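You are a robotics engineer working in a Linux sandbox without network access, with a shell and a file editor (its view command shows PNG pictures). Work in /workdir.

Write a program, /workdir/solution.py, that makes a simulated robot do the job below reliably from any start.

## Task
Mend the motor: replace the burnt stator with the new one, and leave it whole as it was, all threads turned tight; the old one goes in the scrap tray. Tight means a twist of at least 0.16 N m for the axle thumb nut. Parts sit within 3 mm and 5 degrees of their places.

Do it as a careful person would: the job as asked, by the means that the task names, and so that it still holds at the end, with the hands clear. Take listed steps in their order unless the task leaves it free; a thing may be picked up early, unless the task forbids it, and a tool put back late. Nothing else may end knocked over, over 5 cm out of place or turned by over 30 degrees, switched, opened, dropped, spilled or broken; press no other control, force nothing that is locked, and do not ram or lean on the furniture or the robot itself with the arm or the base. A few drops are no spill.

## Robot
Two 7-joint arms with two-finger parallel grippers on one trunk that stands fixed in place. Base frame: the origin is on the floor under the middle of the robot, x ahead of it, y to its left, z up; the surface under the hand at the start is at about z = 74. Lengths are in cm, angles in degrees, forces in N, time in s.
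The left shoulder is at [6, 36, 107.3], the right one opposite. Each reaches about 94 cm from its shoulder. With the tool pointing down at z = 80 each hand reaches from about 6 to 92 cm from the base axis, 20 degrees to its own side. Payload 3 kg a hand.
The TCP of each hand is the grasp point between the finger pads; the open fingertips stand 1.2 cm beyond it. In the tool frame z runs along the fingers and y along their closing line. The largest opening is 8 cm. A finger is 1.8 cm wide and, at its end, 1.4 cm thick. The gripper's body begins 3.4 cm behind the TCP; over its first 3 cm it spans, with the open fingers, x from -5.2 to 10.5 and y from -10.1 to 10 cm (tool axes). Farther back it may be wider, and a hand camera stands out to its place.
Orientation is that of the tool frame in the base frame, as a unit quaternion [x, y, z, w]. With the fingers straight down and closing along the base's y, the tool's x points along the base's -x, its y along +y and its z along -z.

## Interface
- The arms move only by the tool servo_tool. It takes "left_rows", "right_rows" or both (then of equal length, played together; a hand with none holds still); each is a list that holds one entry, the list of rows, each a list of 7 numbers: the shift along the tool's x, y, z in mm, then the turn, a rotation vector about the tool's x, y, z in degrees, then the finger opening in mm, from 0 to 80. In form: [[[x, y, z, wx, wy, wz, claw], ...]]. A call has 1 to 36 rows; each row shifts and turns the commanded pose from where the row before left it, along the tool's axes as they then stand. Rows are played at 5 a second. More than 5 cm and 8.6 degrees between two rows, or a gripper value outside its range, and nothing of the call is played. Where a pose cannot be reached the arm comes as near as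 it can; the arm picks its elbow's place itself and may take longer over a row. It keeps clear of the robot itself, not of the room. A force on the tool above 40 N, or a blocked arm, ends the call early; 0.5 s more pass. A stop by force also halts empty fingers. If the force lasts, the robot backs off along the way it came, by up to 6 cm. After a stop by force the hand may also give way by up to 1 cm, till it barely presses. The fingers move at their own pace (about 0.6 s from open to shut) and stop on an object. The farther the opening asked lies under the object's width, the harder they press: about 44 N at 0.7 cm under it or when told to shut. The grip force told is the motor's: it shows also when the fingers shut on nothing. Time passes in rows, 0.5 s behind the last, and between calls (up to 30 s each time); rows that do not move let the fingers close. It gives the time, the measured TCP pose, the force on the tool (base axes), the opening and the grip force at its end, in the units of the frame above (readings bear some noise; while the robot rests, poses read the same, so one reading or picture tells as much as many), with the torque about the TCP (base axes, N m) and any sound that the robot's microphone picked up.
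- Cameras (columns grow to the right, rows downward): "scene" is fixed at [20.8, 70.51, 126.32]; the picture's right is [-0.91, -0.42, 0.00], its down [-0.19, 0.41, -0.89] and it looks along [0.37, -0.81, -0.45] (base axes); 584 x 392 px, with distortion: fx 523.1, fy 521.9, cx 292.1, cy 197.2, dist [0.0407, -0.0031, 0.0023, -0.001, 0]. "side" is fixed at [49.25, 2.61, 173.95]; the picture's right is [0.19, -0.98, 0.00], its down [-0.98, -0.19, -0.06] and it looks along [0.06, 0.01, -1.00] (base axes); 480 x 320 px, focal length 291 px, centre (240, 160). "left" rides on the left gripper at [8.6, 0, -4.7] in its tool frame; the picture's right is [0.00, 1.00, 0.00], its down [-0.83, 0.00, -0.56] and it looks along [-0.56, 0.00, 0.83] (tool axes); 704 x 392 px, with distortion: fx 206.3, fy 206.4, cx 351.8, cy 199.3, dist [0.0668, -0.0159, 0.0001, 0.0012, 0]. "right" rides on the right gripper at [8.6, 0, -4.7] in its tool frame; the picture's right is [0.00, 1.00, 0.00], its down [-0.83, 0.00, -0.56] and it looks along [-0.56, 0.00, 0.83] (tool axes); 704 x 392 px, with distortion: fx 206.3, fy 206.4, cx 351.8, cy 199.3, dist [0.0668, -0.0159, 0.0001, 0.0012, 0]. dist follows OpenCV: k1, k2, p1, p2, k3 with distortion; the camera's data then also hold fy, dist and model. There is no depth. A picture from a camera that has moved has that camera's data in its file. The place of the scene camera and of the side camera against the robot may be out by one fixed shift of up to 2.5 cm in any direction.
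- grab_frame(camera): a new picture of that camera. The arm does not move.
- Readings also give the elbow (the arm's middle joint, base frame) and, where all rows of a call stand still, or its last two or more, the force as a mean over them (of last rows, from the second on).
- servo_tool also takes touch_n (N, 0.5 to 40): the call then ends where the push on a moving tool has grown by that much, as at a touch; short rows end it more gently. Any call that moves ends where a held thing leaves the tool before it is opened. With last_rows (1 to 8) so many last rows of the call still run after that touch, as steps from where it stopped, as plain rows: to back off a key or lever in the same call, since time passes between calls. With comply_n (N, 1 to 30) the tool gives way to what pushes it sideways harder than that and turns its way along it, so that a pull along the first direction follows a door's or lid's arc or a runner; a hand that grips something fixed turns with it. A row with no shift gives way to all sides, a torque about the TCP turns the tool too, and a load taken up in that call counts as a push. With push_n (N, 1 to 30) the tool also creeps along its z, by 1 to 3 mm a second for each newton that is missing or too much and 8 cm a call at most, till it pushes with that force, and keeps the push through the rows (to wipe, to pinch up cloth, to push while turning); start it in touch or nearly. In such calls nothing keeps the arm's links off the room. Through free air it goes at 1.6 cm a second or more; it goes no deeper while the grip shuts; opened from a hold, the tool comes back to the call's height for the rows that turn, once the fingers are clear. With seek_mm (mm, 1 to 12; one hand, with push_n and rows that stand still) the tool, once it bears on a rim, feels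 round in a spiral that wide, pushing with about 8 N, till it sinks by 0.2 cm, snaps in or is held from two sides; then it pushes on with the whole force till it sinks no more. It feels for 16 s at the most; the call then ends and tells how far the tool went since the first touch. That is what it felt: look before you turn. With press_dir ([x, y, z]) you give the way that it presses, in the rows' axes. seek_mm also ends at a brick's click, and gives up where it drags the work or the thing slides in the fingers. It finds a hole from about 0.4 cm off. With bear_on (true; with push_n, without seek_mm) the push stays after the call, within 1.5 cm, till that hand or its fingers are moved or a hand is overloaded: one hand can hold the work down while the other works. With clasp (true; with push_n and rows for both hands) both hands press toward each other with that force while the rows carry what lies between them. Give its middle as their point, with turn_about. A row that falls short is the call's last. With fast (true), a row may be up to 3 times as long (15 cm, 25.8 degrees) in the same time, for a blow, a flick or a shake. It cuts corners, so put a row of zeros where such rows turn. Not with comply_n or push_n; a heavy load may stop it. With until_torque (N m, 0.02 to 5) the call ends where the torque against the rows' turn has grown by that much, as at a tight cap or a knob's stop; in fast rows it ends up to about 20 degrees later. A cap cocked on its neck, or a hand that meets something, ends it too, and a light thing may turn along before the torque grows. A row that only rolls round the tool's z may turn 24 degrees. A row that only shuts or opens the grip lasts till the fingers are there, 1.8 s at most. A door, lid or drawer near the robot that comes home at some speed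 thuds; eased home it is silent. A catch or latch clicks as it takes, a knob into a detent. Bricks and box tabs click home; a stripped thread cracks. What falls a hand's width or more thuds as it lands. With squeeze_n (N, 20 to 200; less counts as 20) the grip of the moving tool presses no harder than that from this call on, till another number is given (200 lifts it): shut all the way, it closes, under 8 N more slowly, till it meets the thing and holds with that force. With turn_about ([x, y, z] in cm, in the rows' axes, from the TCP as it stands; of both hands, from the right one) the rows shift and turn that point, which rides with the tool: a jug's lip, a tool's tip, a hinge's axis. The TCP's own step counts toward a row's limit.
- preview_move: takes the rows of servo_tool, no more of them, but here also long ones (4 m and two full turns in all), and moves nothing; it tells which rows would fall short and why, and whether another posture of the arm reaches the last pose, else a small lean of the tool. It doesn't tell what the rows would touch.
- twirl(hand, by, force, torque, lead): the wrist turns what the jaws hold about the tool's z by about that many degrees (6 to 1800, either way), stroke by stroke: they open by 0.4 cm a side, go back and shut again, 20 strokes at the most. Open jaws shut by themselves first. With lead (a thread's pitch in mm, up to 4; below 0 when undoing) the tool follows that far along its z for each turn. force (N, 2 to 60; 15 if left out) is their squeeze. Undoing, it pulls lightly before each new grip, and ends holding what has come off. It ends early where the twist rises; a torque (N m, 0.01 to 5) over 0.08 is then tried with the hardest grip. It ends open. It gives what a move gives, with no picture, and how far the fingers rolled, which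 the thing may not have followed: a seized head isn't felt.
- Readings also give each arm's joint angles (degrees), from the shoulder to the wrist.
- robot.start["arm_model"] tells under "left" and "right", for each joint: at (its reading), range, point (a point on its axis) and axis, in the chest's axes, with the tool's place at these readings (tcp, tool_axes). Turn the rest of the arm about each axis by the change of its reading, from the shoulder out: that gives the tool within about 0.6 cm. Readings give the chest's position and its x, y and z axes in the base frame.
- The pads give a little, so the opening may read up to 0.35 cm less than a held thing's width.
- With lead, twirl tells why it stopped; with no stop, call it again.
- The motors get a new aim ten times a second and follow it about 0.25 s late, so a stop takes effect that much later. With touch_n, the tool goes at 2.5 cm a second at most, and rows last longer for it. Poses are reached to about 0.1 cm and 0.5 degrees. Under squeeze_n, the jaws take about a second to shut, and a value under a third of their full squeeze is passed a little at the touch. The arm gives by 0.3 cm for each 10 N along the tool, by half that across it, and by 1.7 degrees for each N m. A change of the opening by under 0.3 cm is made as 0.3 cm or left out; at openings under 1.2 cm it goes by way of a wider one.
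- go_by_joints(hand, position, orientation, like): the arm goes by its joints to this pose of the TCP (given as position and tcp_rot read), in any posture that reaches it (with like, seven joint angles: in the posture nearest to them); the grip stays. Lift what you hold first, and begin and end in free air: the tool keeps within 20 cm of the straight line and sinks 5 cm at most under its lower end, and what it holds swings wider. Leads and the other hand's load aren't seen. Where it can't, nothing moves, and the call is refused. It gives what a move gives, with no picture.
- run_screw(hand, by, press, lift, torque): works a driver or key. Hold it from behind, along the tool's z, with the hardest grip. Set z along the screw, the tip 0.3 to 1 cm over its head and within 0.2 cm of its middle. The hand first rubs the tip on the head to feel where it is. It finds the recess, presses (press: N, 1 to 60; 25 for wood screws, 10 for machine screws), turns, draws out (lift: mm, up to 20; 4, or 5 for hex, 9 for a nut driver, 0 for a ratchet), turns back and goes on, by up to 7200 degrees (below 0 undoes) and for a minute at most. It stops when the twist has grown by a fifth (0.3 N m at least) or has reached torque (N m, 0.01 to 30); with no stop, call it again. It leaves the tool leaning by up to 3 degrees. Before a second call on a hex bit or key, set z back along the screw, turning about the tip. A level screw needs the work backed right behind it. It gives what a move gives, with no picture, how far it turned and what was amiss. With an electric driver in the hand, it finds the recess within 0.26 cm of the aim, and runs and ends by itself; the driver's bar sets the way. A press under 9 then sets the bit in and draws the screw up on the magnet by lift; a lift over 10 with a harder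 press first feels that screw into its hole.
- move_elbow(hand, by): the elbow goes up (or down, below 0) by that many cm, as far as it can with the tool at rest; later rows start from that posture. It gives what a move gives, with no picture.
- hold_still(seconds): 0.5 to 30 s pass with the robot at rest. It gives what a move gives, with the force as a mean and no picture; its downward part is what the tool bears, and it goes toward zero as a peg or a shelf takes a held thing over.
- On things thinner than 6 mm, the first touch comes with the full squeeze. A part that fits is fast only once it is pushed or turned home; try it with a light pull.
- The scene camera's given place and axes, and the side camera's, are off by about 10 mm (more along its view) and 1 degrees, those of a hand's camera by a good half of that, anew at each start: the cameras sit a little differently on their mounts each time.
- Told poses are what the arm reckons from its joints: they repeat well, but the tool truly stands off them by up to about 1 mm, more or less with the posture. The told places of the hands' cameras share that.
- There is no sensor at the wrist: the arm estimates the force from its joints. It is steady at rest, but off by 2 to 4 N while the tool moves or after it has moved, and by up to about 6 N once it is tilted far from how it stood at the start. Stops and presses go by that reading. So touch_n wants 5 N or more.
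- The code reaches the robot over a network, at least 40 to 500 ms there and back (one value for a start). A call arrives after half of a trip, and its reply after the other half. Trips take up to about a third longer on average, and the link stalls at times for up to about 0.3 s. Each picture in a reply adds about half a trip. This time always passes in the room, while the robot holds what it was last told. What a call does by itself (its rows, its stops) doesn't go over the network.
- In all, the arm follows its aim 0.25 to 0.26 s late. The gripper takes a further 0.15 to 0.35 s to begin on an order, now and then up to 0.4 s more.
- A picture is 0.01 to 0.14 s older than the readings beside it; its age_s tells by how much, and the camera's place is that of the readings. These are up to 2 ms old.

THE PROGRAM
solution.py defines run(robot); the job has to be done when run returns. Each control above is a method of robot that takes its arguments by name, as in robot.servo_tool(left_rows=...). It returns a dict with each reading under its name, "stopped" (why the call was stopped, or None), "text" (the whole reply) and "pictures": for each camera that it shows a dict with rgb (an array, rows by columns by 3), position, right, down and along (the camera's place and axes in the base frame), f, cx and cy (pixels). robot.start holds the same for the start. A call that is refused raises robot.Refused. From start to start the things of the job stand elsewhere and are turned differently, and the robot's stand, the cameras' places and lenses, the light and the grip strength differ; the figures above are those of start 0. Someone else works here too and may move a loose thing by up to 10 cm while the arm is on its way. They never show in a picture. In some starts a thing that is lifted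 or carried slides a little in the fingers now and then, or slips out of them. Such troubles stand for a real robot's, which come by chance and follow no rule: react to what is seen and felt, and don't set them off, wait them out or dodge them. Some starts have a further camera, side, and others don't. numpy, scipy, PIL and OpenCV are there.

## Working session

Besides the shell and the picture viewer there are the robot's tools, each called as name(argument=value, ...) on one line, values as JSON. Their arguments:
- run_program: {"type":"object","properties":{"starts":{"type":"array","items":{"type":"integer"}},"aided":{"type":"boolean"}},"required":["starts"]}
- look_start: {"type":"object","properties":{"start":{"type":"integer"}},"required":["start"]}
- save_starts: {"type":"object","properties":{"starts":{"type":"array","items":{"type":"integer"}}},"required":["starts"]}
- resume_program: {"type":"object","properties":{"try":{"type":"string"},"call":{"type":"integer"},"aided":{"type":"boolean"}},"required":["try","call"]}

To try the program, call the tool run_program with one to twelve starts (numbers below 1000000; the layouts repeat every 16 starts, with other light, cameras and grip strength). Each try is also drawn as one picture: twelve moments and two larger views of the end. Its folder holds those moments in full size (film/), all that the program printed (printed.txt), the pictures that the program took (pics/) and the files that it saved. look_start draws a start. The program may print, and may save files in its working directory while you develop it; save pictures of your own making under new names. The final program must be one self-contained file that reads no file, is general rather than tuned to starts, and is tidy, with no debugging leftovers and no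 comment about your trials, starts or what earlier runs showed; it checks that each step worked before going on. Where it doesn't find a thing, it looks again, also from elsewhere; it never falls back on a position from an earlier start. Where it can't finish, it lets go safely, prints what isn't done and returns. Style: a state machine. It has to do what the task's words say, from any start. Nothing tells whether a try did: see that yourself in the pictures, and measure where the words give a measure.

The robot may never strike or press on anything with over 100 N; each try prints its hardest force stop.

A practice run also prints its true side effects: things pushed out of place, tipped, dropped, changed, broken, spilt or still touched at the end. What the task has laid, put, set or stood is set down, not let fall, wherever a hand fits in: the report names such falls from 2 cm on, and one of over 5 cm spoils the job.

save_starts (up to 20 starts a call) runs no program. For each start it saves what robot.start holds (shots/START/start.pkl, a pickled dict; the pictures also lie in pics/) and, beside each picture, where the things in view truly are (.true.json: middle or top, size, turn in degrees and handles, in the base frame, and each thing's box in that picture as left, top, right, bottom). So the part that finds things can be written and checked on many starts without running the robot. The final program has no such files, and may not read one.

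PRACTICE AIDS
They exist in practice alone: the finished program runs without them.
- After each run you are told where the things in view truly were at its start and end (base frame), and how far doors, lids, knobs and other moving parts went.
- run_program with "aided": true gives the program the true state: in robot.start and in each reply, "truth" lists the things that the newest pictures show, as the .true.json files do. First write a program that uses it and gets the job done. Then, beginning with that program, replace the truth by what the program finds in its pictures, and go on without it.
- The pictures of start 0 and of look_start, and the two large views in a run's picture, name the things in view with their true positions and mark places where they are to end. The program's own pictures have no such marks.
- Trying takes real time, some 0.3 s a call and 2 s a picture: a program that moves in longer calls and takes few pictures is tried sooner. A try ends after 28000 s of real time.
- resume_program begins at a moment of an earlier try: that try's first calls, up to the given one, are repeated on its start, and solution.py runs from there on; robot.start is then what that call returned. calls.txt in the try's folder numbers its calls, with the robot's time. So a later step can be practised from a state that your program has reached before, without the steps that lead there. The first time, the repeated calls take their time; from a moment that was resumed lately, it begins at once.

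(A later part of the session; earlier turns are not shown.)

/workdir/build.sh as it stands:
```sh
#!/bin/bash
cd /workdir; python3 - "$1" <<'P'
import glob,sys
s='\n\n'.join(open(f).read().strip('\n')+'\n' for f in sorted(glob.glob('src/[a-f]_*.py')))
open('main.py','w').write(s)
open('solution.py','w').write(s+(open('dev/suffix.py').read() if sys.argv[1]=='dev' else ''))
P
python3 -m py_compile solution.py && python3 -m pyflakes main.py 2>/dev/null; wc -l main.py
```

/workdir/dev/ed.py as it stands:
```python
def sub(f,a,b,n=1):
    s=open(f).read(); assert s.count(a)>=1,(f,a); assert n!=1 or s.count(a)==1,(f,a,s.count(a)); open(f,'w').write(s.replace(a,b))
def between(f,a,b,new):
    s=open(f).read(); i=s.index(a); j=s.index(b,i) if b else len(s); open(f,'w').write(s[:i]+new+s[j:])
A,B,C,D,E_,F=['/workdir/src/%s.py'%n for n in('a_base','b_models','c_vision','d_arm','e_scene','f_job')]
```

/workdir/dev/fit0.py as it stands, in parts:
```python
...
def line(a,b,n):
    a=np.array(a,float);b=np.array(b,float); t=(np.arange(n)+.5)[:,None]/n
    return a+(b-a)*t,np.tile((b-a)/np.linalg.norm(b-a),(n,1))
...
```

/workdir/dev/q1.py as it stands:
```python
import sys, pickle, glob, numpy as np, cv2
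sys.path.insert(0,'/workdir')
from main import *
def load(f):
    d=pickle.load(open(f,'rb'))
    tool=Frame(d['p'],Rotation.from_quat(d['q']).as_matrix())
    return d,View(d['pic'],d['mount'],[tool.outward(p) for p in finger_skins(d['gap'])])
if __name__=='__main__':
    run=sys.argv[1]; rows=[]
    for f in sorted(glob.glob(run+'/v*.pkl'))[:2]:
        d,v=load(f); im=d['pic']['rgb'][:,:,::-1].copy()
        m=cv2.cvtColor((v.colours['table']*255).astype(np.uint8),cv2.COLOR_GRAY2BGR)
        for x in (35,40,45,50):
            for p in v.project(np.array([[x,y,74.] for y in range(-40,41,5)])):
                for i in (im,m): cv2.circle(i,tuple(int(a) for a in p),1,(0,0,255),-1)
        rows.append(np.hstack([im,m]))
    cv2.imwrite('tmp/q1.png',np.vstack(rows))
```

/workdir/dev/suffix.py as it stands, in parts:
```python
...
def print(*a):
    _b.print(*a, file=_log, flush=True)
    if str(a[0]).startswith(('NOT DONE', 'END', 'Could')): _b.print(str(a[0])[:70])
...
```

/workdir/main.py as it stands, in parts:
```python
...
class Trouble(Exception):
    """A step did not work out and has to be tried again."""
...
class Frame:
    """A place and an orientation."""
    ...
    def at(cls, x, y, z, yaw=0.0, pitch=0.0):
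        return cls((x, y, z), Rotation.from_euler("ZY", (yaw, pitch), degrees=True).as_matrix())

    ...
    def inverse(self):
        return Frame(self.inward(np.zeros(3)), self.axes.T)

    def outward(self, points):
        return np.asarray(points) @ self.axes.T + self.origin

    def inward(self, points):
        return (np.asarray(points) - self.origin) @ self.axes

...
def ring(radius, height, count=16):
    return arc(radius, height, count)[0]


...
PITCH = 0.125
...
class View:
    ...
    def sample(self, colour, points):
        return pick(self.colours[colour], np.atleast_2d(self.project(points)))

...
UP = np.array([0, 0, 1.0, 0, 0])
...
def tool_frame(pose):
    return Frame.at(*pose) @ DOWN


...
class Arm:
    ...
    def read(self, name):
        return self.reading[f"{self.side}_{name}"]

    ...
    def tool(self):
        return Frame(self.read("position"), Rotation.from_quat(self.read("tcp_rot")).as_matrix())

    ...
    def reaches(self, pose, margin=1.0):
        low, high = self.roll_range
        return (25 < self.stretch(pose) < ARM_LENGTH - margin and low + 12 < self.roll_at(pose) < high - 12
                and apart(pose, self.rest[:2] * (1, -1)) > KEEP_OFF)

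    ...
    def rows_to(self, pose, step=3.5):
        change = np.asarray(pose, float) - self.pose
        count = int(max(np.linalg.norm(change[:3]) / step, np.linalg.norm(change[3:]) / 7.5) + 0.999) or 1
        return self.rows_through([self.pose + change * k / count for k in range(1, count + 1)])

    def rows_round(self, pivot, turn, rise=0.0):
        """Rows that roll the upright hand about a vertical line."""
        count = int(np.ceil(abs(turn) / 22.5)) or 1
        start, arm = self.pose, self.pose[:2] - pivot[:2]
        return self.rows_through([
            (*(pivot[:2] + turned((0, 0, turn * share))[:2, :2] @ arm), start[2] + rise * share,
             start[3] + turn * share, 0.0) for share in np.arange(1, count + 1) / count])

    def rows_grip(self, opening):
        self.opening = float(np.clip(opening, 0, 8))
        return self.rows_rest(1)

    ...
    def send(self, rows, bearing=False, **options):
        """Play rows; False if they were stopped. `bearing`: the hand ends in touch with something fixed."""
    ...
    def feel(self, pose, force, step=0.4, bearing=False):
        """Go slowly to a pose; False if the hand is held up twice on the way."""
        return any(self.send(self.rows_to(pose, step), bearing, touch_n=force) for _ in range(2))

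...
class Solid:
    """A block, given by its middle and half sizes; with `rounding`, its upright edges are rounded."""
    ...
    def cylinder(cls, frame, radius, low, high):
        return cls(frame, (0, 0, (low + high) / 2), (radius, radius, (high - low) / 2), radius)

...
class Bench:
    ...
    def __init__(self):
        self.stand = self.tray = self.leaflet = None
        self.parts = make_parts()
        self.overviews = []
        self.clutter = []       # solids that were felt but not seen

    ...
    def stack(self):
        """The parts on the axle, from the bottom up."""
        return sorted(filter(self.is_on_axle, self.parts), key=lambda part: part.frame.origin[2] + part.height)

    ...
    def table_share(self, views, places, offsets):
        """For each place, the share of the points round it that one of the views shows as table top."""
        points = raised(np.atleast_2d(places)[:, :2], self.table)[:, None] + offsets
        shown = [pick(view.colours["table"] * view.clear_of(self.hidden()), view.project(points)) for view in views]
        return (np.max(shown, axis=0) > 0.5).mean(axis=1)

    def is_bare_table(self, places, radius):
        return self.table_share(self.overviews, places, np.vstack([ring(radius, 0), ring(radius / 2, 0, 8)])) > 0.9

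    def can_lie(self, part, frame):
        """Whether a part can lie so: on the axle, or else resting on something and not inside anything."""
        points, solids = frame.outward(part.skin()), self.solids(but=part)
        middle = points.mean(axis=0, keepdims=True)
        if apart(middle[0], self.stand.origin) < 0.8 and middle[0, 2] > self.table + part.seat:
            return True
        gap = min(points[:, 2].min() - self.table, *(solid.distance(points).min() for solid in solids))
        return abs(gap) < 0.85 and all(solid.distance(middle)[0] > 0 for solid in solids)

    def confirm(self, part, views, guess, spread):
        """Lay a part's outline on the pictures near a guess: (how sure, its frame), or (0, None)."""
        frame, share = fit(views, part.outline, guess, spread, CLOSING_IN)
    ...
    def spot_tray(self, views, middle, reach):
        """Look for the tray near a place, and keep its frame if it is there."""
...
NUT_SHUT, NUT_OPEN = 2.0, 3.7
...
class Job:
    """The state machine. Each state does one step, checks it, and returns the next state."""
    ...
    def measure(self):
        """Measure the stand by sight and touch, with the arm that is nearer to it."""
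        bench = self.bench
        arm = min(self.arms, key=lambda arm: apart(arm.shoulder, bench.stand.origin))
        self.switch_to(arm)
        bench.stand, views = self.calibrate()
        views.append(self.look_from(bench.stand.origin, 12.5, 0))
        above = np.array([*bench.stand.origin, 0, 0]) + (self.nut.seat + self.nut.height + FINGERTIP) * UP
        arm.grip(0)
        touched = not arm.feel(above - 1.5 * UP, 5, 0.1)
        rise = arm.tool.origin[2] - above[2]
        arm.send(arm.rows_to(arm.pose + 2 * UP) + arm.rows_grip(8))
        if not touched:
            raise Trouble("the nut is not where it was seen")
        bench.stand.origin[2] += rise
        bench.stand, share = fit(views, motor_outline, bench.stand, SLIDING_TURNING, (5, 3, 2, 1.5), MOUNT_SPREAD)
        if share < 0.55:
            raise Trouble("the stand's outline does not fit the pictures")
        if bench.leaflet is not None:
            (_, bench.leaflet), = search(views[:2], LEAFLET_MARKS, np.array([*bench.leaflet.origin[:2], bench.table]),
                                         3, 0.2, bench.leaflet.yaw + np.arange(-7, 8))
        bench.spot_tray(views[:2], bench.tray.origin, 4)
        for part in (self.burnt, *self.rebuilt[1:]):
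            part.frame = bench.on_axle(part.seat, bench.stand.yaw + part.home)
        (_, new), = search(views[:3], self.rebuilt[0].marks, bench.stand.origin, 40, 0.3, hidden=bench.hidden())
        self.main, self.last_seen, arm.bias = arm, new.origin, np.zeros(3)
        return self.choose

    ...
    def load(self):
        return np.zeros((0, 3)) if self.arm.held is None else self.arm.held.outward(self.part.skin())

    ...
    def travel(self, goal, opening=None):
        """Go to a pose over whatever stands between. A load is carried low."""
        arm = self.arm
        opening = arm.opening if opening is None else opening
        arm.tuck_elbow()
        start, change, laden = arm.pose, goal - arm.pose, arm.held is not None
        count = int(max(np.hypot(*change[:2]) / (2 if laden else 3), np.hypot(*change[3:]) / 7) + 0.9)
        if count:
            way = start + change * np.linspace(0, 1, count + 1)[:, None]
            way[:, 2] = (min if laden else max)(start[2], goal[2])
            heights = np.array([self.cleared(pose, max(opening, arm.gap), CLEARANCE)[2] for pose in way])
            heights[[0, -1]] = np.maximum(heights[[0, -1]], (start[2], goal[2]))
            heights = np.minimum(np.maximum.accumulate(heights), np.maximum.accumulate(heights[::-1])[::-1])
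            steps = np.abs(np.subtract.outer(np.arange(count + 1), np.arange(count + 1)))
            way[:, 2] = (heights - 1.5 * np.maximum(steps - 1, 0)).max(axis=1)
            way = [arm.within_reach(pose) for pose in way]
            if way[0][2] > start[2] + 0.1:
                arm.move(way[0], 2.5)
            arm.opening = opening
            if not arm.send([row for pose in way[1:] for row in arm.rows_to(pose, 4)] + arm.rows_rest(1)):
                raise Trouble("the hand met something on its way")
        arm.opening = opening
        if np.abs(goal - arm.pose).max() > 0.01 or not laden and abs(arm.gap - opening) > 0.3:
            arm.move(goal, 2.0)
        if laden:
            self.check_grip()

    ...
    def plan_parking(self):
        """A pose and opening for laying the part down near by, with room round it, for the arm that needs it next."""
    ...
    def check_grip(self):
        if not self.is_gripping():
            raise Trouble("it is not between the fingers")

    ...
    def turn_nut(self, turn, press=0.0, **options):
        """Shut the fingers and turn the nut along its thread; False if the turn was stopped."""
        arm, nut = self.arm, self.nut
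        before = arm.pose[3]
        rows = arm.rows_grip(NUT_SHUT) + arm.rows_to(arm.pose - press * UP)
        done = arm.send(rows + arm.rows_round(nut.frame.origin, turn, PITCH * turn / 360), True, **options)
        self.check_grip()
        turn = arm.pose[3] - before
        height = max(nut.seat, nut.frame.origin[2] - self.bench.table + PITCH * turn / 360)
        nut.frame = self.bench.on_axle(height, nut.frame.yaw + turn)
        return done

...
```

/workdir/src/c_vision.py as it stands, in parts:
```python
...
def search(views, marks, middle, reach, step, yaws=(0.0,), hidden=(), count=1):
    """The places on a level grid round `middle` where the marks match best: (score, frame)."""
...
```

```bash
cd /workdir; python3 - <<'P'
exec(open('dev/ed.py').read())
sub(E_, '''        self.stand = self.tray = self.leaflet = None
''', '''        self.stand = self.tray = self.leaflet = None
        self.front = Frame.at(0, 0, 0)      # on the table's front edge; at the robot as long as none is seen
''')
sub(E_, '''        self.clutter = []       # solids''', '''        self.clutter = []                   # solids''')
sub(E_, '''    def is_bare_table(self, places, radius):
        return self.table_share(self.overviews, places, np.vstack([ring(radius, 0), ring(radius / 2, 0, 8)])) > 0.9
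''', '''    def is_bare_table(self, places, radius):
        share = self.table_share(self.overviews, places, np.vstack([ring(radius, 0), ring(radius / 2, 0, 8)]))
        return (share > 0.9) & (self.front.inward(places)[:, 0] > radius)

    def spot_front(self):
        """Look for the table's front edge: the first long straight edge before the stand."""
        steps, nearest = np.arange(-10, -45, -0.25), -np.inf
        lines = np.stack(np.meshgrid(steps, np.arange(-40, 41), [0.0], indexing="ij"), axis=-1)[:, :, 0]
        for view, yaw in product(self.overviews, np.arange(-15, 15.5, 0.5)):
            frame = Frame.at(*self.stand.origin, yaw)
            edges = steps[view.sample("edge", frame.outward(lines)).mean(axis=1) > 0.5]
            if len(edges) and edges[0] > nearest:
                nearest, self.front = edges[0], frame @ Frame.at(edges[0], 0, 0)
''')
sub(F, '''        bench.spot_tray(views[:2], bench.tray.origin, 4)
''', '''        bench.spot_tray(views[:2], bench.tray.origin, 4)
        bench.spot_front()
''')
sub(F, '''        arm = self.arm
        if arm.feel(pose + 1.1 * UP, 6):
            arm.feel(pose - 0.6 * UP, 5, 0.14, bearing=True)
        self.check_grip()
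        if arm.tool.origin[2] > pose[2] + 1.4:
            self.bench.clutter.append(Solid.cylinder(Frame.at(*pose[:2], self.bench.table), 3, 0, 2.5))
            raise Trouble("something lies under it")
''', '''        arm = self.arm
        unsupported = arm.feel(pose + 1.1 * UP, 6) and arm.feel(pose - 0.9 * UP, 5, 0.14, bearing=True)
        self.check_grip()
        if unsupported or arm.tool.origin[2] > pose[2] + 1.4:
            self.bench.clutter.append(Solid.cylinder(Frame.at(*pose[:2], self.bench.table), 3, 0, 2.5))
            raise Trouble("it does not come to rest at the height that it should")
''')
P
./build.sh dev; awk 'length>120' main.py; cat > dev/q3.py <<'E'
import sys, re; sys.path.insert(0,'/workdir/dev')
from q1 import *
import main
run='runs/048_start216'
start=pickle.load(open(sorted(glob.glob('shots/*/start.pkl'))[0],'rb'))
class R: pass
R.start=start
job=Job(R); b=job.bench
fs=sorted(glob.glob(run+'/v*.pkl')); d=pickle.load(open(run+'/v155.pkl','rb'))
b.overviews=[load(f)[1] for f in fs[:2]]; b.overviews[1].mount=d['mount']
b.stand=Frame.at(*d['stand'][0],d['stand'][1]); b.tray=Frame.at(*d['tray'][0],d['tray'][1]); b.leaflet=Frame.at(*d['leaflet'][0],d['leaflet'][1])
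for p in b.parts: p.frame=d['known'][p.name] and Frame(*d['known'][p.name])
b.spot_front(); print(b.front.origin,b.front.yaw)
job.main=job.arm=arm=job.arms[1]; job.part=part=job.rebuilt[0]
pose=np.array([83.84,-2.69,76.3,206.85,18]); arm.held=tool_frame(pose).inverse()@part.frame; part.frame=None; arm.pose=pose+4.2*UP
f=job.plan_set_down
def g(arm,held,spots,yaws):
    for c,p in spots[:8]: print('%.1f'%c,p[:2].round(1))
    return f(arm,held,spots,yaws)
job.plan_set_down=g
print(job.plan_parking())
for x in range(-32,13,2):
    pl=b.stand.origin+[(x,y,0) for y in range(-32,33,2)]
    a=b.is_bare_table(pl,4.9); c=b.is_bare_table(pl,8.9)
    print('%3d'%x,''.join('#' if cc else '+' if aa else '.' for aa,cc in zip(a,c)), ''.join('r' if arm.reaches((*p,0,0),3) else '.' for p in pl))
E
python3 dev/q3.py
```

```text
1699 main.py
[45.58752636 -0.19166625 74.01      ] -1.5000000000000002
10.3 [ 79.6 -21. ]
10.6 [ 77.6 -21. ]
11.0 [ 81.6 -27. ]
11.0 [ 75.6 -21. ]
11.2 [ 81.6 -25. ]
11.3 [ 79.6 -25. ]
11.4 [ 79.6 -19. ]
11.4 [ 79.6 -23. ]
(array([ 75.58059911, -20.97991618,  76.3       ,   0.        ,
        18.        ]), 6.6)
-32 ................................. rrrrrrrrrrrrrrrrrrrrrr...........
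-30 ................................. rrrrrrrrrrrrrrrrrrrrrr...........
-28 ................................. rrrrrrrrrrrrrrrrrrrrrrr..........
-26 ................................. rrrrrrrrrrrrrrrrrrrrrrr..........
-24 +++++++++++++++++++++++++++++++++ rrrrrrrrrrrrrrrrrrrrrrrr.........
-22 +++++++++++++++++++++++++++++++++ rrrrrrrrrrrrrrrrrrrrrrrr.........
-20 ################################# rrrrrrrrrrrrrrrrrrrrrrrrr........
-18 ################################# rrrrrrrrrrrrrrrrrrrrrrrrrr.......
-16 ################################# rrrrrrrrrrrrrrrrrrrrrrrrrr.......
-14 ################################# rrrrrrrrrrrrrrrrrrrrrrrrr........
-12 ################################# rrrrrrrrrrrrrrrrrrrrrrrr.........
-10 #############+++++++########+++## rrrrrrrrrrrrrrrrrrrrrrr..........
 -8 ###########++........++++++++++## rrrrrrrrrrrrrrrrrrrrrr...........
 -6 ###########+#.........+++........ rrrrrrrrrrrrrrrrrrrr.............
 -4 ##########+...................... rrrrrrrrrrrrrrrrrrr..............
 -2 ########++....................... rrrrrrrrrrrrrrrrr................
  0 ##########....................... rrrrrrrrrrrrrrr..................
  2 ########++....................... rrrrrrrrrrrrr....................
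  4 ##########+...................... rrrrrrrrrr.......................
  6 ##########++.........++.......... rrrrr............................
  8 ###########++.......++++......... .................................
 10 ##########+++......+++++......... .................................
 12 ##########+++.................... .................................
```

```bash
cd /workdir; sed -e 's/^b.spot_front().*//' -e '/^for x in range/,$d' -e 's/spots\[:8\]: print(.*/spots: print("%.1f"%c,p[:2].round(0),end="; ")/' dev/q3.py > dev/q4.py; python3 dev/q4.py; grep -n "stand \[" runs/048_start216/log.txt | cut -c1-220; sed -n 150,172p runs/048_start216/calls.txt | tr '\n' ';'
```

```text
10.3 [ 80. -21.]; 10.6 [ 78. -21.]; 11.0 [ 82. -27.]; 11.0 [ 76. -21.]; 11.2 [ 82. -25.]; 11.3 [ 80. -25.]; 11.4 [ 80. -19.]; 11.4 [ 80. -23.]; 11.5 [ 74. -21.]; 11.6 [ 78. -25.]; 11.7 [ 78. -23.]; 11.7 [ 78. -19.]; 11.9 [ 82. -29.]; 11.9 [ 76. -25.]; 12.0 [ 80. -29.]; 12.0 [ 76. -23.]; 12.1 [ 72. -21.]; 12.2 [ 78. -29.]; 12.2 [ 76. -19.]; 12.3 [ 74. -25.]; 12.3 [ 80. -27.]; 12.4 [ 76. -29.]; 12.5 [ 74. -23.]; 12.5 [ 78. -27.]; 12.7 [ 74. -29.]; (array([ 75.58059911, -20.97991618,  76.3       ,   0.        ,
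        18.        ]), 6.6)
4:   stand [75.58 -0.98 74.01] y-0.0 t0 tray [77.05 22.97 74.01] y-0.3 t0 leaflet [90.3   8.   74.01] y5.0 t0 left [-0.35  0.1  -0.91 -0.08  0.02 -0.16] range [-124, 76]
150 296.1 s grab_frame;151 301.6 s servo_tool;152 301.7 s grab_frame;153 306.4 s servo_tool;154 308.2 s servo_tool;155 308.3 s grab_frame;156 309.5 s servo_tool;157 312.3 s servo_tool;158 313.3 s servo_tool;159 315.3 s servo_tool;160 317.5 s servo_tool;161 318.9 s servo_tool;162 325.7 s servo_tool;163 327.9 s servo_tool;164 330.7 s servo_tool;165 331.9 s servo_tool;166 332.7 s servo_tool;167 333.9 s servo_tool;168 335.8 s servo_tool;169 335.9 s grab_frame;170 337.6 s servo_tool;171 341.2 s servo_tool;172 341.3 s grab_frame;
```

```bash
cd /workdir; sed -e 's/^job.main=job.arm=arm=job.arms\[1\]/job.main=job.arms[0]; job.arm=arm=job.arms[1]/' -e '/^for x in range/,$d' -e 's/spots\[:8\]: print(.*/spots: print("%.1f"%c,p[:2].round(0),end="; ")/' dev/q3.py > dev/q4.py; python3 dev/q4.py; sed -i -e 's/^b.spot_front().*//' dev/q4.py; python3 dev/q4.py | tail -2 | cut -c1-300
```

```text
[45.58752636 -0.19166625 74.01      ] -1.5000000000000002
19.5 [66. -9.]; 20.5 [ 66. -11.]; 23.3 [ 60. -17.]; 25.0 [56. -5.]; 25.3 [ 58. -17.]; 25.4 [56.  3.]; 26.3 [56. -3.]; 26.5 [56.  1.]; 26.9 [66. -7.]; 27.6 [66.  5.]; 27.9 [52. -7.]; 28.9 [54. -5.]; 29.1 [52. -9.]; 29.4 [52. -5.]; 29.7 [52. -3.]; 29.8 [52.  1.]; 29.8 [54.  3.]; 30.0 [52. -1.]; 30.7 [52.  3.]; 30.9 [54. -7.]; 31.3 [54. -3.]; 31.5 [54.  1.]; 31.7 [54. -1.]; 32.4 [54.  5.]; 32.4 [54. -9.]; (array([65.58059911, -8.97991618, 76.3       ,  0.        , 18.        ]), 6.6)
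19.3 [46. -7.]; 19.4 [46. -9.]; 19.5 [66. -9.]; 19.7 [46.  7.]; 19.9 [52. -7.]; 20.2 [48. -9.]; 20.2 [44. -7.]; 20.4 [44. -9.]; 20.5 [ 66. -11.]; 20.6 [50. -5.]; 20.7 [50. -7.]; 20.9 [54. -5.]; 21.0 [50. -9.]; 21.0 [46. -3.]; 21.1 [52. -9.]; 21.1 [46. -5.]; 21.4 [52. -5.]; 21.5 [46.  5.]; 21.5 [ 50.
```

```bash
cd /workdir; python3 - <<'P'
import glob,re,collections
c=collections.Counter()
for f in sorted(glob.glob('runs/0[34]*/log.txt')):
    t=open(f).read(); m=re.search(r'stand \[ *([\d.]+)',t)
    if not m: continue
    for p in re.findall(r'parking \[ *([\d.]+)',t):
        d=round((float(p)-float(m.group(1)))/2)*2; c[d]+=1
        if d<-22: print(f,p,m.group(1))
print(sorted(c.items()))
P
python3 dev/unused.py
```

```text
runs/033_start150/log.txt 49.48 75.46
runs/033_start152/log.txt 45.59 75.55
runs/035_start6/log.txt 49.53 75.5
runs/036_start12/log.txt 57.11 80.59
runs/036_start12/log.txt 57.1 80.59
runs/036_start155/log.txt 49.47 75.43
runs/036_start155/log.txt 49.72 75.43
runs/036_start162/log.txt 45.02 70.47
runs/036_start162/log.txt 43.88 70.47
runs/037_start165/log.txt 46.35 70.53
runs/037_start166/log.txt 49.52 75.51
runs/037_start167/log.txt 49.3 75.52
runs/037_start171/log.txt 49.46 75.49
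runs/037_start173/log.txt 49.55 75.53
runs/038_start177/log.txt 41.9 70.44
runs/040_start177/log.txt 46.45 70.46
runs/040_start187/log.txt 49.54 75.52
runs/040_start198/log.txt 49.51 75.51
runs/048_start203/log.txt 49.33 75.38
runs/048_start205/log.txt 49.52 75.53
runs/048_start216/log.txt 43.58 75.58
[(-32, 1), (-30, 1), (-28, 1), (-26, 14), (-24, 4), (-22, 15), (-20, 7), (-18, 12), (-16, 106), (-14, 122), (-12, 15), (-10, 5), (-8, 2), (-6, 3), (-4, 7), (0, 39), (4, 5), (6, 8), (8, 10), (12, 20)]
unused def run
```

run_program(starts=[216,232,248,264,214,215,217,218,220,234,236,280], aided=true)

```text
start 216: the program ran to its end; ended at 645 s after 343 calls; force stops 0; side effects: none; picture: runs/049_start216/film.png
truly, at the start (base frame, cm): new stator middle [83.8, -2.7, 74.7], turned -94.0 degrees; brass collar middle [75.5, -1.0, 81.5], turned -90.0 degrees; motor bell middle [75.5, -1.0, 79.9], turned -90.0 degrees; axle thumb nut middle [75.5, -1.0, 82.6], turned -90.0 degrees; burnt stator middle [75.5, -1.0, 79.5], turned -90.0 degrees; scrap tray top [77.0, 23.0, 74.4], turned -90.0 degrees; scrap tray middle [77.0, 23.0, 75.5], turned -90.0 degrees
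truly, at the end (base frame, cm): new stator middle [75.5, -1.0, 79.5], turned -91.0 degrees; brass collar middle [75.5, -1.0, 81.5], turned -90.0 degrees; motor bell middle [75.5, -1.0, 79.9], turned -89.0 degrees; axle thumb nut middle [75.5, -1.0, 82.6], turned -81.0 degrees; burnt stator middle [76.9, 22.9, 75.1], turned -121.0 degrees; scrap tray top [77.0, 23.0, 74.4], turned -90.0 degrees
END calls 343 t 645 cpu 37

start 232: the program ran to its end; ended at 660 s after 343 calls; force stops 0; side effects: none; picture: runs/049_start232/film.png
truly, at the start (base frame, cm): new stator middle [83.8, -2.7, 74.7], turned -94.0 degrees; brass collar middle [75.5, -1.0, 81.5], turned -90.0 degrees; motor bell middle [75.5, -1.0, 79.9], turned -90.0 degrees; axle thumb nut middle [75.5, -1.0, 82.6], turned -90.0 degrees; burnt stator middle [75.5, -1.0, 79.5], turned -90.0 degrees; scrap tray top [77.0, 23.0, 74.4], turned -90.0 degrees; scrap tray middle [77.0, 23.0, 75.5], turned -90.0 degrees
truly, at the end (base frame, cm): new stator middle [75.5, -1.0, 79.5], turned -90.0 degrees; brass collar middle [75.5, -1.0, 81.5], turned -90.0 degrees; motor bell middle [75.5, -1.0, 79.9], turned 92.0 degrees; axle thumb nut middle [75.5, -1.0, 82.6], turned -80.0 degrees; burnt stator middle [76.9, 22.7, 75.1], turned -60.0 degrees; scrap tray top [77.0, 23.0, 74.4], turned -90.0 degrees
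END calls 343 t 660 cpu 46

start 248: the program ran to its end; ended at 706 s after 374 calls; force stops 0; side effects: none; picture: runs/049_start248/film.png
truly, at the start (base frame, cm): new stator middle [83.8, -2.7, 74.7], turned -94.0 degrees; brass collar middle [75.5, -1.0, 81.5], turned -90.0 degrees; motor bell middle [75.5, -1.0, 79.9], turned -90.0 degrees; axle thumb nut middle [75.5, -1.0, 82.6], turned -90.0 degrees; burnt stator middle [75.5, -1.0, 79.5], turned -90.0 degrees; scrap tray top [77.0, 23.0, 74.4], turned -90.0 degrees; scrap tray middle [77.0, 23.0, 75.5], turned -90.0 degrees
truly, at the end (base frame, cm): new stator middle [75.5, -1.0, 79.5], turned -89.0 degrees; brass collar middle [75.5, -1.0, 81.5], turned -91.0 degrees; motor bell middle [75.5, -1.0, 79.9], turned -92.0 degrees; axle thumb nut middle [75.5, -1.0, 82.6], turned -81.0 degrees; burnt stator middle [77.0, 22.9, 75.1], turned -60.0 degrees; scrap tray top [77.0, 23.0, 74.4], turned -90.0 degrees
END calls 374 t 706 cpu 55

start 264: the program ran to its end; ended at 627 s after 315 calls; force stops 0; side effects: none; picture: runs/049_start264/film.png
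truly, at the start (base frame, cm): new stator middle [83.8, -2.7, 74.7], turned -94.0 degrees; brass collar middle [75.5, -1.0, 81.5], turned -90.0 degrees; motor bell middle [75.5, -1.0, 79.9], turned -90.0 degrees; axle thumb nut middle [75.5, -1.0, 82.6], turned -90.0 degrees; burnt stator middle [75.5, -1.0, 79.5], turned -90.0 degrees; scrap tray top [77.0, 23.0, 74.4], turned -90.0 degrees; scrap tray middle [77.0, 23.0, 75.5], turned -90.0 degrees
truly, at the end (base frame, cm): new stator middle [75.5, -1.0, 79.5], turned -91.0 degrees; brass collar middle [75.5, -1.0, 81.5], turned -90.0 degrees; motor bell middle [75.5, -1.0, 79.9], turned -91.0 degrees; axle thumb nut middle [75.5, -1.0, 82.6], turned -80.0 degrees; burnt stator middle [77.1, 22.9, 75.1], turned -120.0 degrees; scrap tray top [77.0, 23.0, 74.4], turned -90.0 degrees
END calls 315 t 627 cpu 35

start 214: the program ran to its end; ended at 768 s after 389 calls; force stops 0; side effects: none; picture: runs/049_start214/film.png
truly, at the start (base frame, cm): new stator middle [86.0, -23.6, 74.7], turned 30.0 degrees; brass collar middle [75.5, -6.0, 81.5], turned -90.0 degrees; motor bell middle [75.5, -6.0, 79.9], turned -90.0 degrees; axle thumb nut middle [75.5, -6.0, 82.6], turned -90.0 degrees; burnt stator middle [75.5, -6.0, 79.5], turned -90.0 degrees; scrap tray top [77.0, 18.0, 74.4], turned -90.0 degrees; scrap tray middle [77.0, 18.0, 75.5], turned -90.0 degrees
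truly, at the end (base frame, cm): new stator middle [75.5, -6.0, 79.5], turned -90.0 degrees; brass collar middle [75.5, -6.0, 81.5], turned -91.0 degrees; motor bell middle [75.5, -6.0, 79.9], turned -91.0 degrees; axle thumb nut middle [75.5, -6.0, 82.6], turned -20.0 degrees; burnt stator middle [76.8, 17.9, 75.1], turned -60.0 degrees; scrap tray top [77.0, 18.0, 74.4], turned -90.0 degrees
END calls 389 t 768 cpu 65

start 215: the program ran to its end; ended at 583 s after 316 calls; force stops 0; side effects: none; picture: runs/049_start215/film.png
truly, at the start (base frame, cm): new stator middle [65.2, -14.4, 74.7], turned -60.0 degrees; brass collar middle [75.5, -1.0, 81.5], turned -90.0 degrees; motor bell middle [75.5, -1.0, 79.9], turned -90.0 degrees; axle thumb nut middle [75.5, -1.0, 82.6], turned -90.0 degrees; burnt stator middle [75.5, -1.0, 79.5], turned -90.0 degrees; scrap tray top [77.0, 23.0, 74.4], turned -90.0 degrees; scrap tray middle [77.0, 23.0, 75.5], turned -90.0 degrees
truly, at the end (base frame, cm): new stator middle [75.5, -1.0, 79.5], turned -90.0 degrees; brass collar middle [75.5, -1.1, 81.5], turned -90.0 degrees; motor bell middle [75.5, -1.0, 79.9], turned -91.0 degrees; axle thumb nut middle [75.5, -1.0, 82.6], turned -95.0 degrees; burnt stator middle [77.0, 22.9, 75.1], turned -120.0 degrees; scrap tray top [77.0, 23.0, 74.4], turned -90.0 degrees
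END calls 316 t 583 cpu 50

start 217: the program ran to its end; ended at 575 s after 329 calls; force stops 1, the hardest at 40 N; side effects: none; picture: runs/049_start217/film.png
truly, at the start (base frame, cm): new stator middle [58.4, -15.5, 74.7], turned 78.0 degrees; brass collar middle [50.5, -11.0, 81.5], turned -90.0 degrees; motor bell middle [50.5, -11.0, 79.9], turned -90.0 degrees; axle thumb nut middle [50.5, -11.0, 82.6], turned -90.0 degrees; burnt stator middle [50.5, -11.0, 79.5], turned -90.0 degrees; scrap tray top [52.0, 13.0, 74.4], turned -90.0 degrees; scrap tray middle [52.0, 13.0, 75.5], turned -90.0 degrees; leaflet middle [79.7, -10.0, 87.3], turned -103.0 degrees
truly, at the end (base frame, cm): new stator middle [50.5, -11.0, 79.5], turned -91.0 degrees; brass collar middle [50.5, -11.0, 81.5], turned -67.0 degrees; motor bell middle [50.5, -11.0, 79.9], turned -91.0 degrees; axle thumb nut middle [50.5, -11.0, 82.6], turned -78.0 degrees; burnt stator middle [52.0, 13.0, 75.1], turned -60.0 degrees; scrap tray top [52.0, 13.0, 74.4], turned -90.0 degrees; scrap tray middle [52.0, 13.0, 75.5], turned -90.0 degrees
END calls 329 t 575 cpu 42

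start 218: the program ran to its end; ended at 743 s after 334 calls; force stops 0; side effects: none; picture: runs/049_start218/film.png
truly, at the start (base frame, cm): new stator middle [66.3, -18.0, 74.7], turned 164.0 degrees; brass collar middle [75.5, 4.0, 81.5], turned -90.0 degrees; motor bell middle [75.5, 4.0, 79.9], turned -90.0 degrees; axle thumb nut middle [75.5, 4.0, 82.6], turned -90.0 degrees; burnt stator middle [75.5, 4.0, 79.5], turned -90.0 degrees; scrap tray top [65.4, 4.5, 74.4], turned 89.0 degrees; scrap tray middle [65.4, 4.5, 75.5], turned 89.0 degrees
truly, at the end (base frame, cm): new stator middle [75.5, 4.0, 79.5], turned -89.0 degrees; brass collar middle [75.5, 4.0, 81.5], turned -90.0 degrees; motor bell middle [75.5, 4.0, 79.9], turned -91.0 degrees; axle thumb nut middle [75.5, 4.0, 82.6], turned -74.0 degrees; burnt stator middle [65.6, 4.4, 75.1], turned -61.0 degrees; scrap tray top [65.4, 4.5, 74.4], turned 89.0 degrees
END calls 334 t 742 cpu 37

start 220: the program ran to its end; ended at 687 s after 346 calls; force stops 0; side effects: none; picture: runs/049_start220/film.png
truly, at the start (base frame, cm): new stator middle [62.4, -28.9, 74.7], turned -126.0 degrees; brass collar middle [80.5, -11.0, 81.5], turned -90.0 degrees; motor bell middle [80.5, -11.0, 79.9], turned -90.0 degrees; axle thumb nut middle [80.5, -11.0, 82.6], turned -90.0 degrees; burnt stator middle [80.5, -11.0, 79.5], turned -90.0 degrees; scrap tray top [82.0, 13.0, 74.4], turned -90.0 degrees; scrap tray middle [82.0, 13.0, 75.5], turned -90.0 degrees
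truly, at the end (base frame, cm): new stator middle [80.5, -11.0, 79.5], turned -90.0 degrees; motor bell middle [80.5, -11.0, 79.9], turned -89.0 degrees; axle thumb nut middle [80.5, -11.0, 82.6], turned -84.0 degrees; burnt stator middle [80.6, 12.9, 75.1], turned -90.0 degrees; scrap tray top [82.0, 13.0, 74.4], turned -90.0 degrees
END calls 346 t 687 cpu 45

start 234: the program ran to its end; ended at 652 s after 371 calls; force stops 0; side effects: none; picture: runs/049_start234/film.png
truly, at the start (base frame, cm): new stator middle [66.3, -18.0, 74.7], turned 164.0 degrees; brass collar middle [75.5, 4.0, 81.5], turned -90.0 degrees; motor bell middle [75.5, 4.0, 79.9], turned -90.0 degrees; axle thumb nut middle [75.5, 4.0, 82.6], turned -90.0 degrees; burnt stator middle [75.5, 4.0, 79.5], turned -90.0 degrees; scrap tray top [65.4, 4.5, 74.4], turned 89.0 degrees; scrap tray middle [65.4, 4.5, 75.5], turned 89.0 degrees
truly, at the end (base frame, cm): new stator middle [75.5, 4.0, 79.5], turned -90.0 degrees; brass collar middle [75.5, 4.0, 81.5], turned -90.0 degrees; motor bell middle [75.5, 4.0, 79.9], turned -88.0 degrees; axle thumb nut middle [75.5, 4.0, 82.6], turned -80.0 degrees; burnt stator middle [65.5, 4.5, 75.1], turned -61.0 degrees; scrap tray top [65.4, 4.5, 74.4], turned 89.0 degrees
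END calls 371 t 652 cpu 37

start 236: the program ran to its end; ended at 692 s after 324 calls; force stops 0; side effects: none; picture: runs/049_start236/film.png
truly, at the start (base frame, cm): new stator middle [62.4, -28.9, 74.7], turned -126.0 degrees; brass collar middle [80.5, -11.0, 81.5], turned -90.0 degrees; motor bell middle [80.5, -11.0, 79.9], turned -90.0 degrees; axle thumb nut middle [80.5, -11.0, 82.6], turned -90.0 degrees; burnt stator middle [80.5, -11.0, 79.5], turned -90.0 degrees; scrap tray top [82.0, 13.0, 74.4], turned -90.0 degrees; scrap tray middle [82.0, 13.0, 75.5], turned -90.0 degrees
truly, at the end (base frame, cm): new stator middle [80.5, -11.0, 79.5], turned -90.0 degrees; brass collar middle [80.5, -11.0, 81.5], turned -91.0 degrees; motor bell middle [80.5, -11.0, 79.9], turned -92.0 degrees; axle thumb nut middle [80.5, -11.0, 82.6], turned -83.0 degrees; burnt stator middle [80.3, 12.8, 75.1], turned -90.0 degrees; scrap tray top [82.0, 13.0, 74.4], turned -90.0 degrees
END calls 324 t 692 cpu 43

start 280: the program ran to its end; ended at 628 s after 348 calls; force stops 0; side effects: none; picture: runs/049_start280/film.png
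truly, at the start (base frame, cm): new stator middle [83.8, -2.7, 74.7], turned -94.0 degrees; brass collar middle [75.5, -1.0, 81.5], turned -90.0 degrees; motor bell middle [75.5, -1.0, 79.9], turned -90.0 degrees; axle thumb nut middle [75.5, -1.0, 82.6], turned -90.0 degrees; burnt stator middle [75.5, -1.0, 79.5], turned -90.0 degrees; scrap tray top [77.0, 23.0, 74.4], turned -90.0 degrees; scrap tray middle [77.0, 23.0, 75.5], turned -90.0 degrees
truly, at the end (base frame, cm): new stator middle [75.5, -1.0, 79.5], turned -91.0 degrees; brass collar middle [75.5, -1.0, 81.5], turned -90.0 degrees; motor bell middle [75.5, -1.0, 79.9], turned -88.0 degrees; axle thumb nut middle [75.5, -1.0, 82.6], turned -80.0 degrees; burnt stator middle [77.1, 22.9, 75.1], turned -120.0 degrees; scrap tray top [77.0, 23.0, 74.4], turned -90.0 degrees
END calls 348 t 628 cpu 35
```

```bash
cd /workdir; grep -n -B8 -A6 "stopped in" runs/049_start217/log.txt | cut -c1-230 | grep -v "step M"; echo; grep -E "collar|resists|step M" runs/049_start220/log.txt | tail -12 | cut -c1-200; echo; grep -h "Setback" runs/049_*/log.txt runs/048_*/log.txt | sort | uniq -c
```

```text
10-[84 t163] park thumb nut
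11-   parking [62.5  -4.93 75.53  0.    0.35] 4.52
12-   release F [1.2, -0.9, 0.2] aim-tool 0.00 tips -0.01 park thumb nut stopped
13-   spot v093 thumb nut [62.48 -4.9  74.01] y-112.9 t0 T ([62.5, -5.0], 74.0, 158.0, 0)
14-[93 t180] pick collar
15-   grasp [ 50.5  -10.93  82.41 -22.43   0.  ] 3.62 right
16-[102 t193] park collar
17-   parking [ 50.52 -28.93  75.44   0.    -0.02] 3.62
18:      [105] stopped in row 8 (right hand): the held thing left the tool; the commanded pose is now the measured one 
19-Setback in 'park' (collar): it slipped from the fingers
20-[105 t199] recover collar
21-[106 t201] find collar
22-   spot v119 collar [ 50.46 -28.87  74.01] y0.1 t0 T ([50.4, -29.0], 74.0, -66.0, 0)
23-   identify v119 collar at [ 50.53 -28.96  74.51] -> [ 50.46 -28.87  74.01] y0.1 t0 T ([50.4, -29.0], 74.0, -66.0, 0)
24-[119 t223] pick bell
--
88-   resists False
89:      [310] stopped in row 5 (right hand): the force on the tool passed its limit at 40 N (the readings are from after the 
90-   turn stopped h 7.90 gap 2.69 M [0.03, 0.27, 0.23]

     step M -0.11 gap 2.53 F 44
     step M -0.08 gap 2.53 F 43
     step M -0.08 gap 2.53 F 43
     step M -0.04 gap 2.53 F 43
     step M 0.04 gap 2.53 F 44
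     step M 0.17 gap 2.53 F 43
     step M 0.26 gap 2.53 F 43
   resists False
     step M -0.36 gap 2.56 F 44
     step M 0.48 gap 2.55 F 43
     step M 0.51 gap 2.62 F 45
   resists True

      1 Setback in 'fit_on' (bell): it slipped from the fingers
      1 Setback in 'fit_on' (thumb nut): it slipped from the fingers
      3 Setback in 'park' (bell): it slipped from the fingers
      1 Setback in 'park' (collar): it slipped from the fingers
      1 Setback in 'park' (new stator): it slipped from the fingers
      1 Setback in 'park' (thumb nut): it slipped from the fingers
      1 Setback in 'pick' (bell): it slipped from the fingers
```

```bash
cd /workdir; sed -n '70,104p' runs/049_start217/log.txt | cut -c1-170; echo; grep -E "collar" runs/049_start220/log.txt | tail -3 | cut -c1-200; sed -n '/start_thread/,$p' runs/049_start220/log.txt | cut -c1-170 | head -8
```

```text
   spot v234 collar [ 50.5  -10.93  81.01] y0.1 t0 T ([50.5, -11.0], 81.0, -67.0, 0)
[234 t411] pick thumb nut
   grasp [62.48 -4.9  75.41 -0.43  0.  ] 4.52 right
   spot v237 thumb nut [62.54 -4.92 74.01] y-112.9 t0 T ([62.5, -5.0], 74.0, 158.0, 0)
[245 t427] fit_on thumb nut
   load v248 True [0.04 0.   1.46] -> [ 0.05 -0.02  1.46] turn 0.0 [ 50.49 -10.93  84.3 ] y12.3 t0 T ([50.5, -11.0], 84.3, -77.0, 0) stand d [ 0.01 -0.01] 0.76 yaw 125 ga
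[251 t436] start_thread thumb nut
   threaded True h 8.55
[255 t443] screw_down thumb nut
     step M -0.07 gap 2.56 F 23
     step M 0.11 gap 2.56 F 23
     step M -0.07 gap 2.56 F 24
     step M 0.15 gap 2.56 F 23
     step M -0.05 gap 2.56 F 23
     step M 0.07 gap 2.56 F 24
     step M 0.00 gap 2.56 F 24
     step M 0.16 gap 2.56 F 24
     step M 0.19 gap 2.56 F 24
   resists False
      [310] stopped in row 5 (right hand): the force on the tool passed its limit at 40 N (the readings are from after the 
   turn stopped h 7.90 gap 2.69 M [0.03, 0.27, 0.23]
     step M 0.08 gap 2.69 F 38
     step M 0.17 gap 2.71 F 39
     step M 0.17 gap 2.69 F 39
     step M 0.01 gap 2.62 F 36
     step M 0.08 gap 2.54 F 23
     step M 0.48 gap 2.62 F 25
   resists True
   release F [1.1, -0.6, 0.9] aim-tool -0.03 tips 8.00 screw_down thumb nut 
   spot v323 thumb nut [ 50.47 -10.98  82.01] y-39.3 t0 T ([50.5, -11.0], 81.9, -78.0, 0)
[323 t561] inspect thumb nut
   tray v326 True [51.98 13.07 74.01] y0.0 t0 T [([52.0, 13.0], -90.0)]
   spot v326 burnt stator [52.   13.08 74.41] y30.8 t0 T ([52.0, 13.0], 74.4, -60.0, 0)
[326 t565] finish burnt stator
The motor is mended: new stator in, nut tight, burnt stator in the tray.

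[240 t484] fit_on collar
   release F [-1.7, 0.2, -0.6] aim-tool 0.00 tips 7.15 fit_on collar stopped
   spot v251 collar [ 80.55 -11.07  81.05] y-0.1 t0 T ([80.5, -11.1], 81.0, -85.0, 0)
[271 t534] start_thread thumb nut
   threaded True h 8.55
[275 t541] screw_down thumb nut
     step M -0.08 gap 2.53 F 44
     step M -0.11 gap 2.53 F 43
     step M -0.11 gap 2.53 F 44
     step M -0.08 gap 2.53 F 43
     step M -0.08 gap 2.53 F 43
```

```bash
cd /workdir; python3 - <<'P'
exec(open('dev/ed.py').read())
sub(D, '''    def rows_round(self, pivot, turn, rise=0.0):
        """Rows that roll the upright hand about a vertical line."""
        count = int(np.ceil(abs(turn) / 22.5)) or 1
''', '''    def rows_round(self, pivot, turn, rise=0.0, step=22.5):
        """Rows that roll the upright hand about a vertical line."""
        count = int(np.ceil(abs(turn) / step)) or 1
''')
sub(F, '''        """Shut the fingers and turn the nut along its thread; False if the turn was stopped."""
        arm, nut = self.arm, self.nut
        before = arm.pose[3]
        rows = arm.rows_grip(NUT_SHUT) + arm.rows_to(arm.pose - press * UP)
        done = arm.send(rows + arm.rows_round(nut.frame.origin, turn, PITCH * turn / 360), True, **options)
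''', '''        """Shut the fingers and turn the nut along its thread, slowly near its seat; False if the turn was stopped."""
        arm, nut = self.arm, self.nut
        before, rise = arm.pose[3], PITCH * turn / 360
        step = 8 if nut.frame.origin[2] + min(rise, 0) < self.bench.table + nut.seat + PITCH / 2 else 22.5
        rows = arm.rows_grip(NUT_SHUT) + arm.rows_to(arm.pose - press * UP)
        done = arm.send(rows + arm.rows_round(nut.frame.origin, turn, rise, step), True, **options)
''')
P
./build.sh dev; awk 'length>120' main.py; grep -h "turn stopped" runs/04*/log.txt | awk '{print $4}' | sort | uniq -c; grep -c "resists" runs/04[089]*/log.txt | cut -d: -f2 | sort | uniq -c
```

```text
1700 main.py
      1 7.90
      1 7.96
      1 8.05
      1 8.18
      1 8.24
      1 8.28
      1 8.32
      1 8.55
      1 0
     15 1
     18 2
      1 3
      1 4
```

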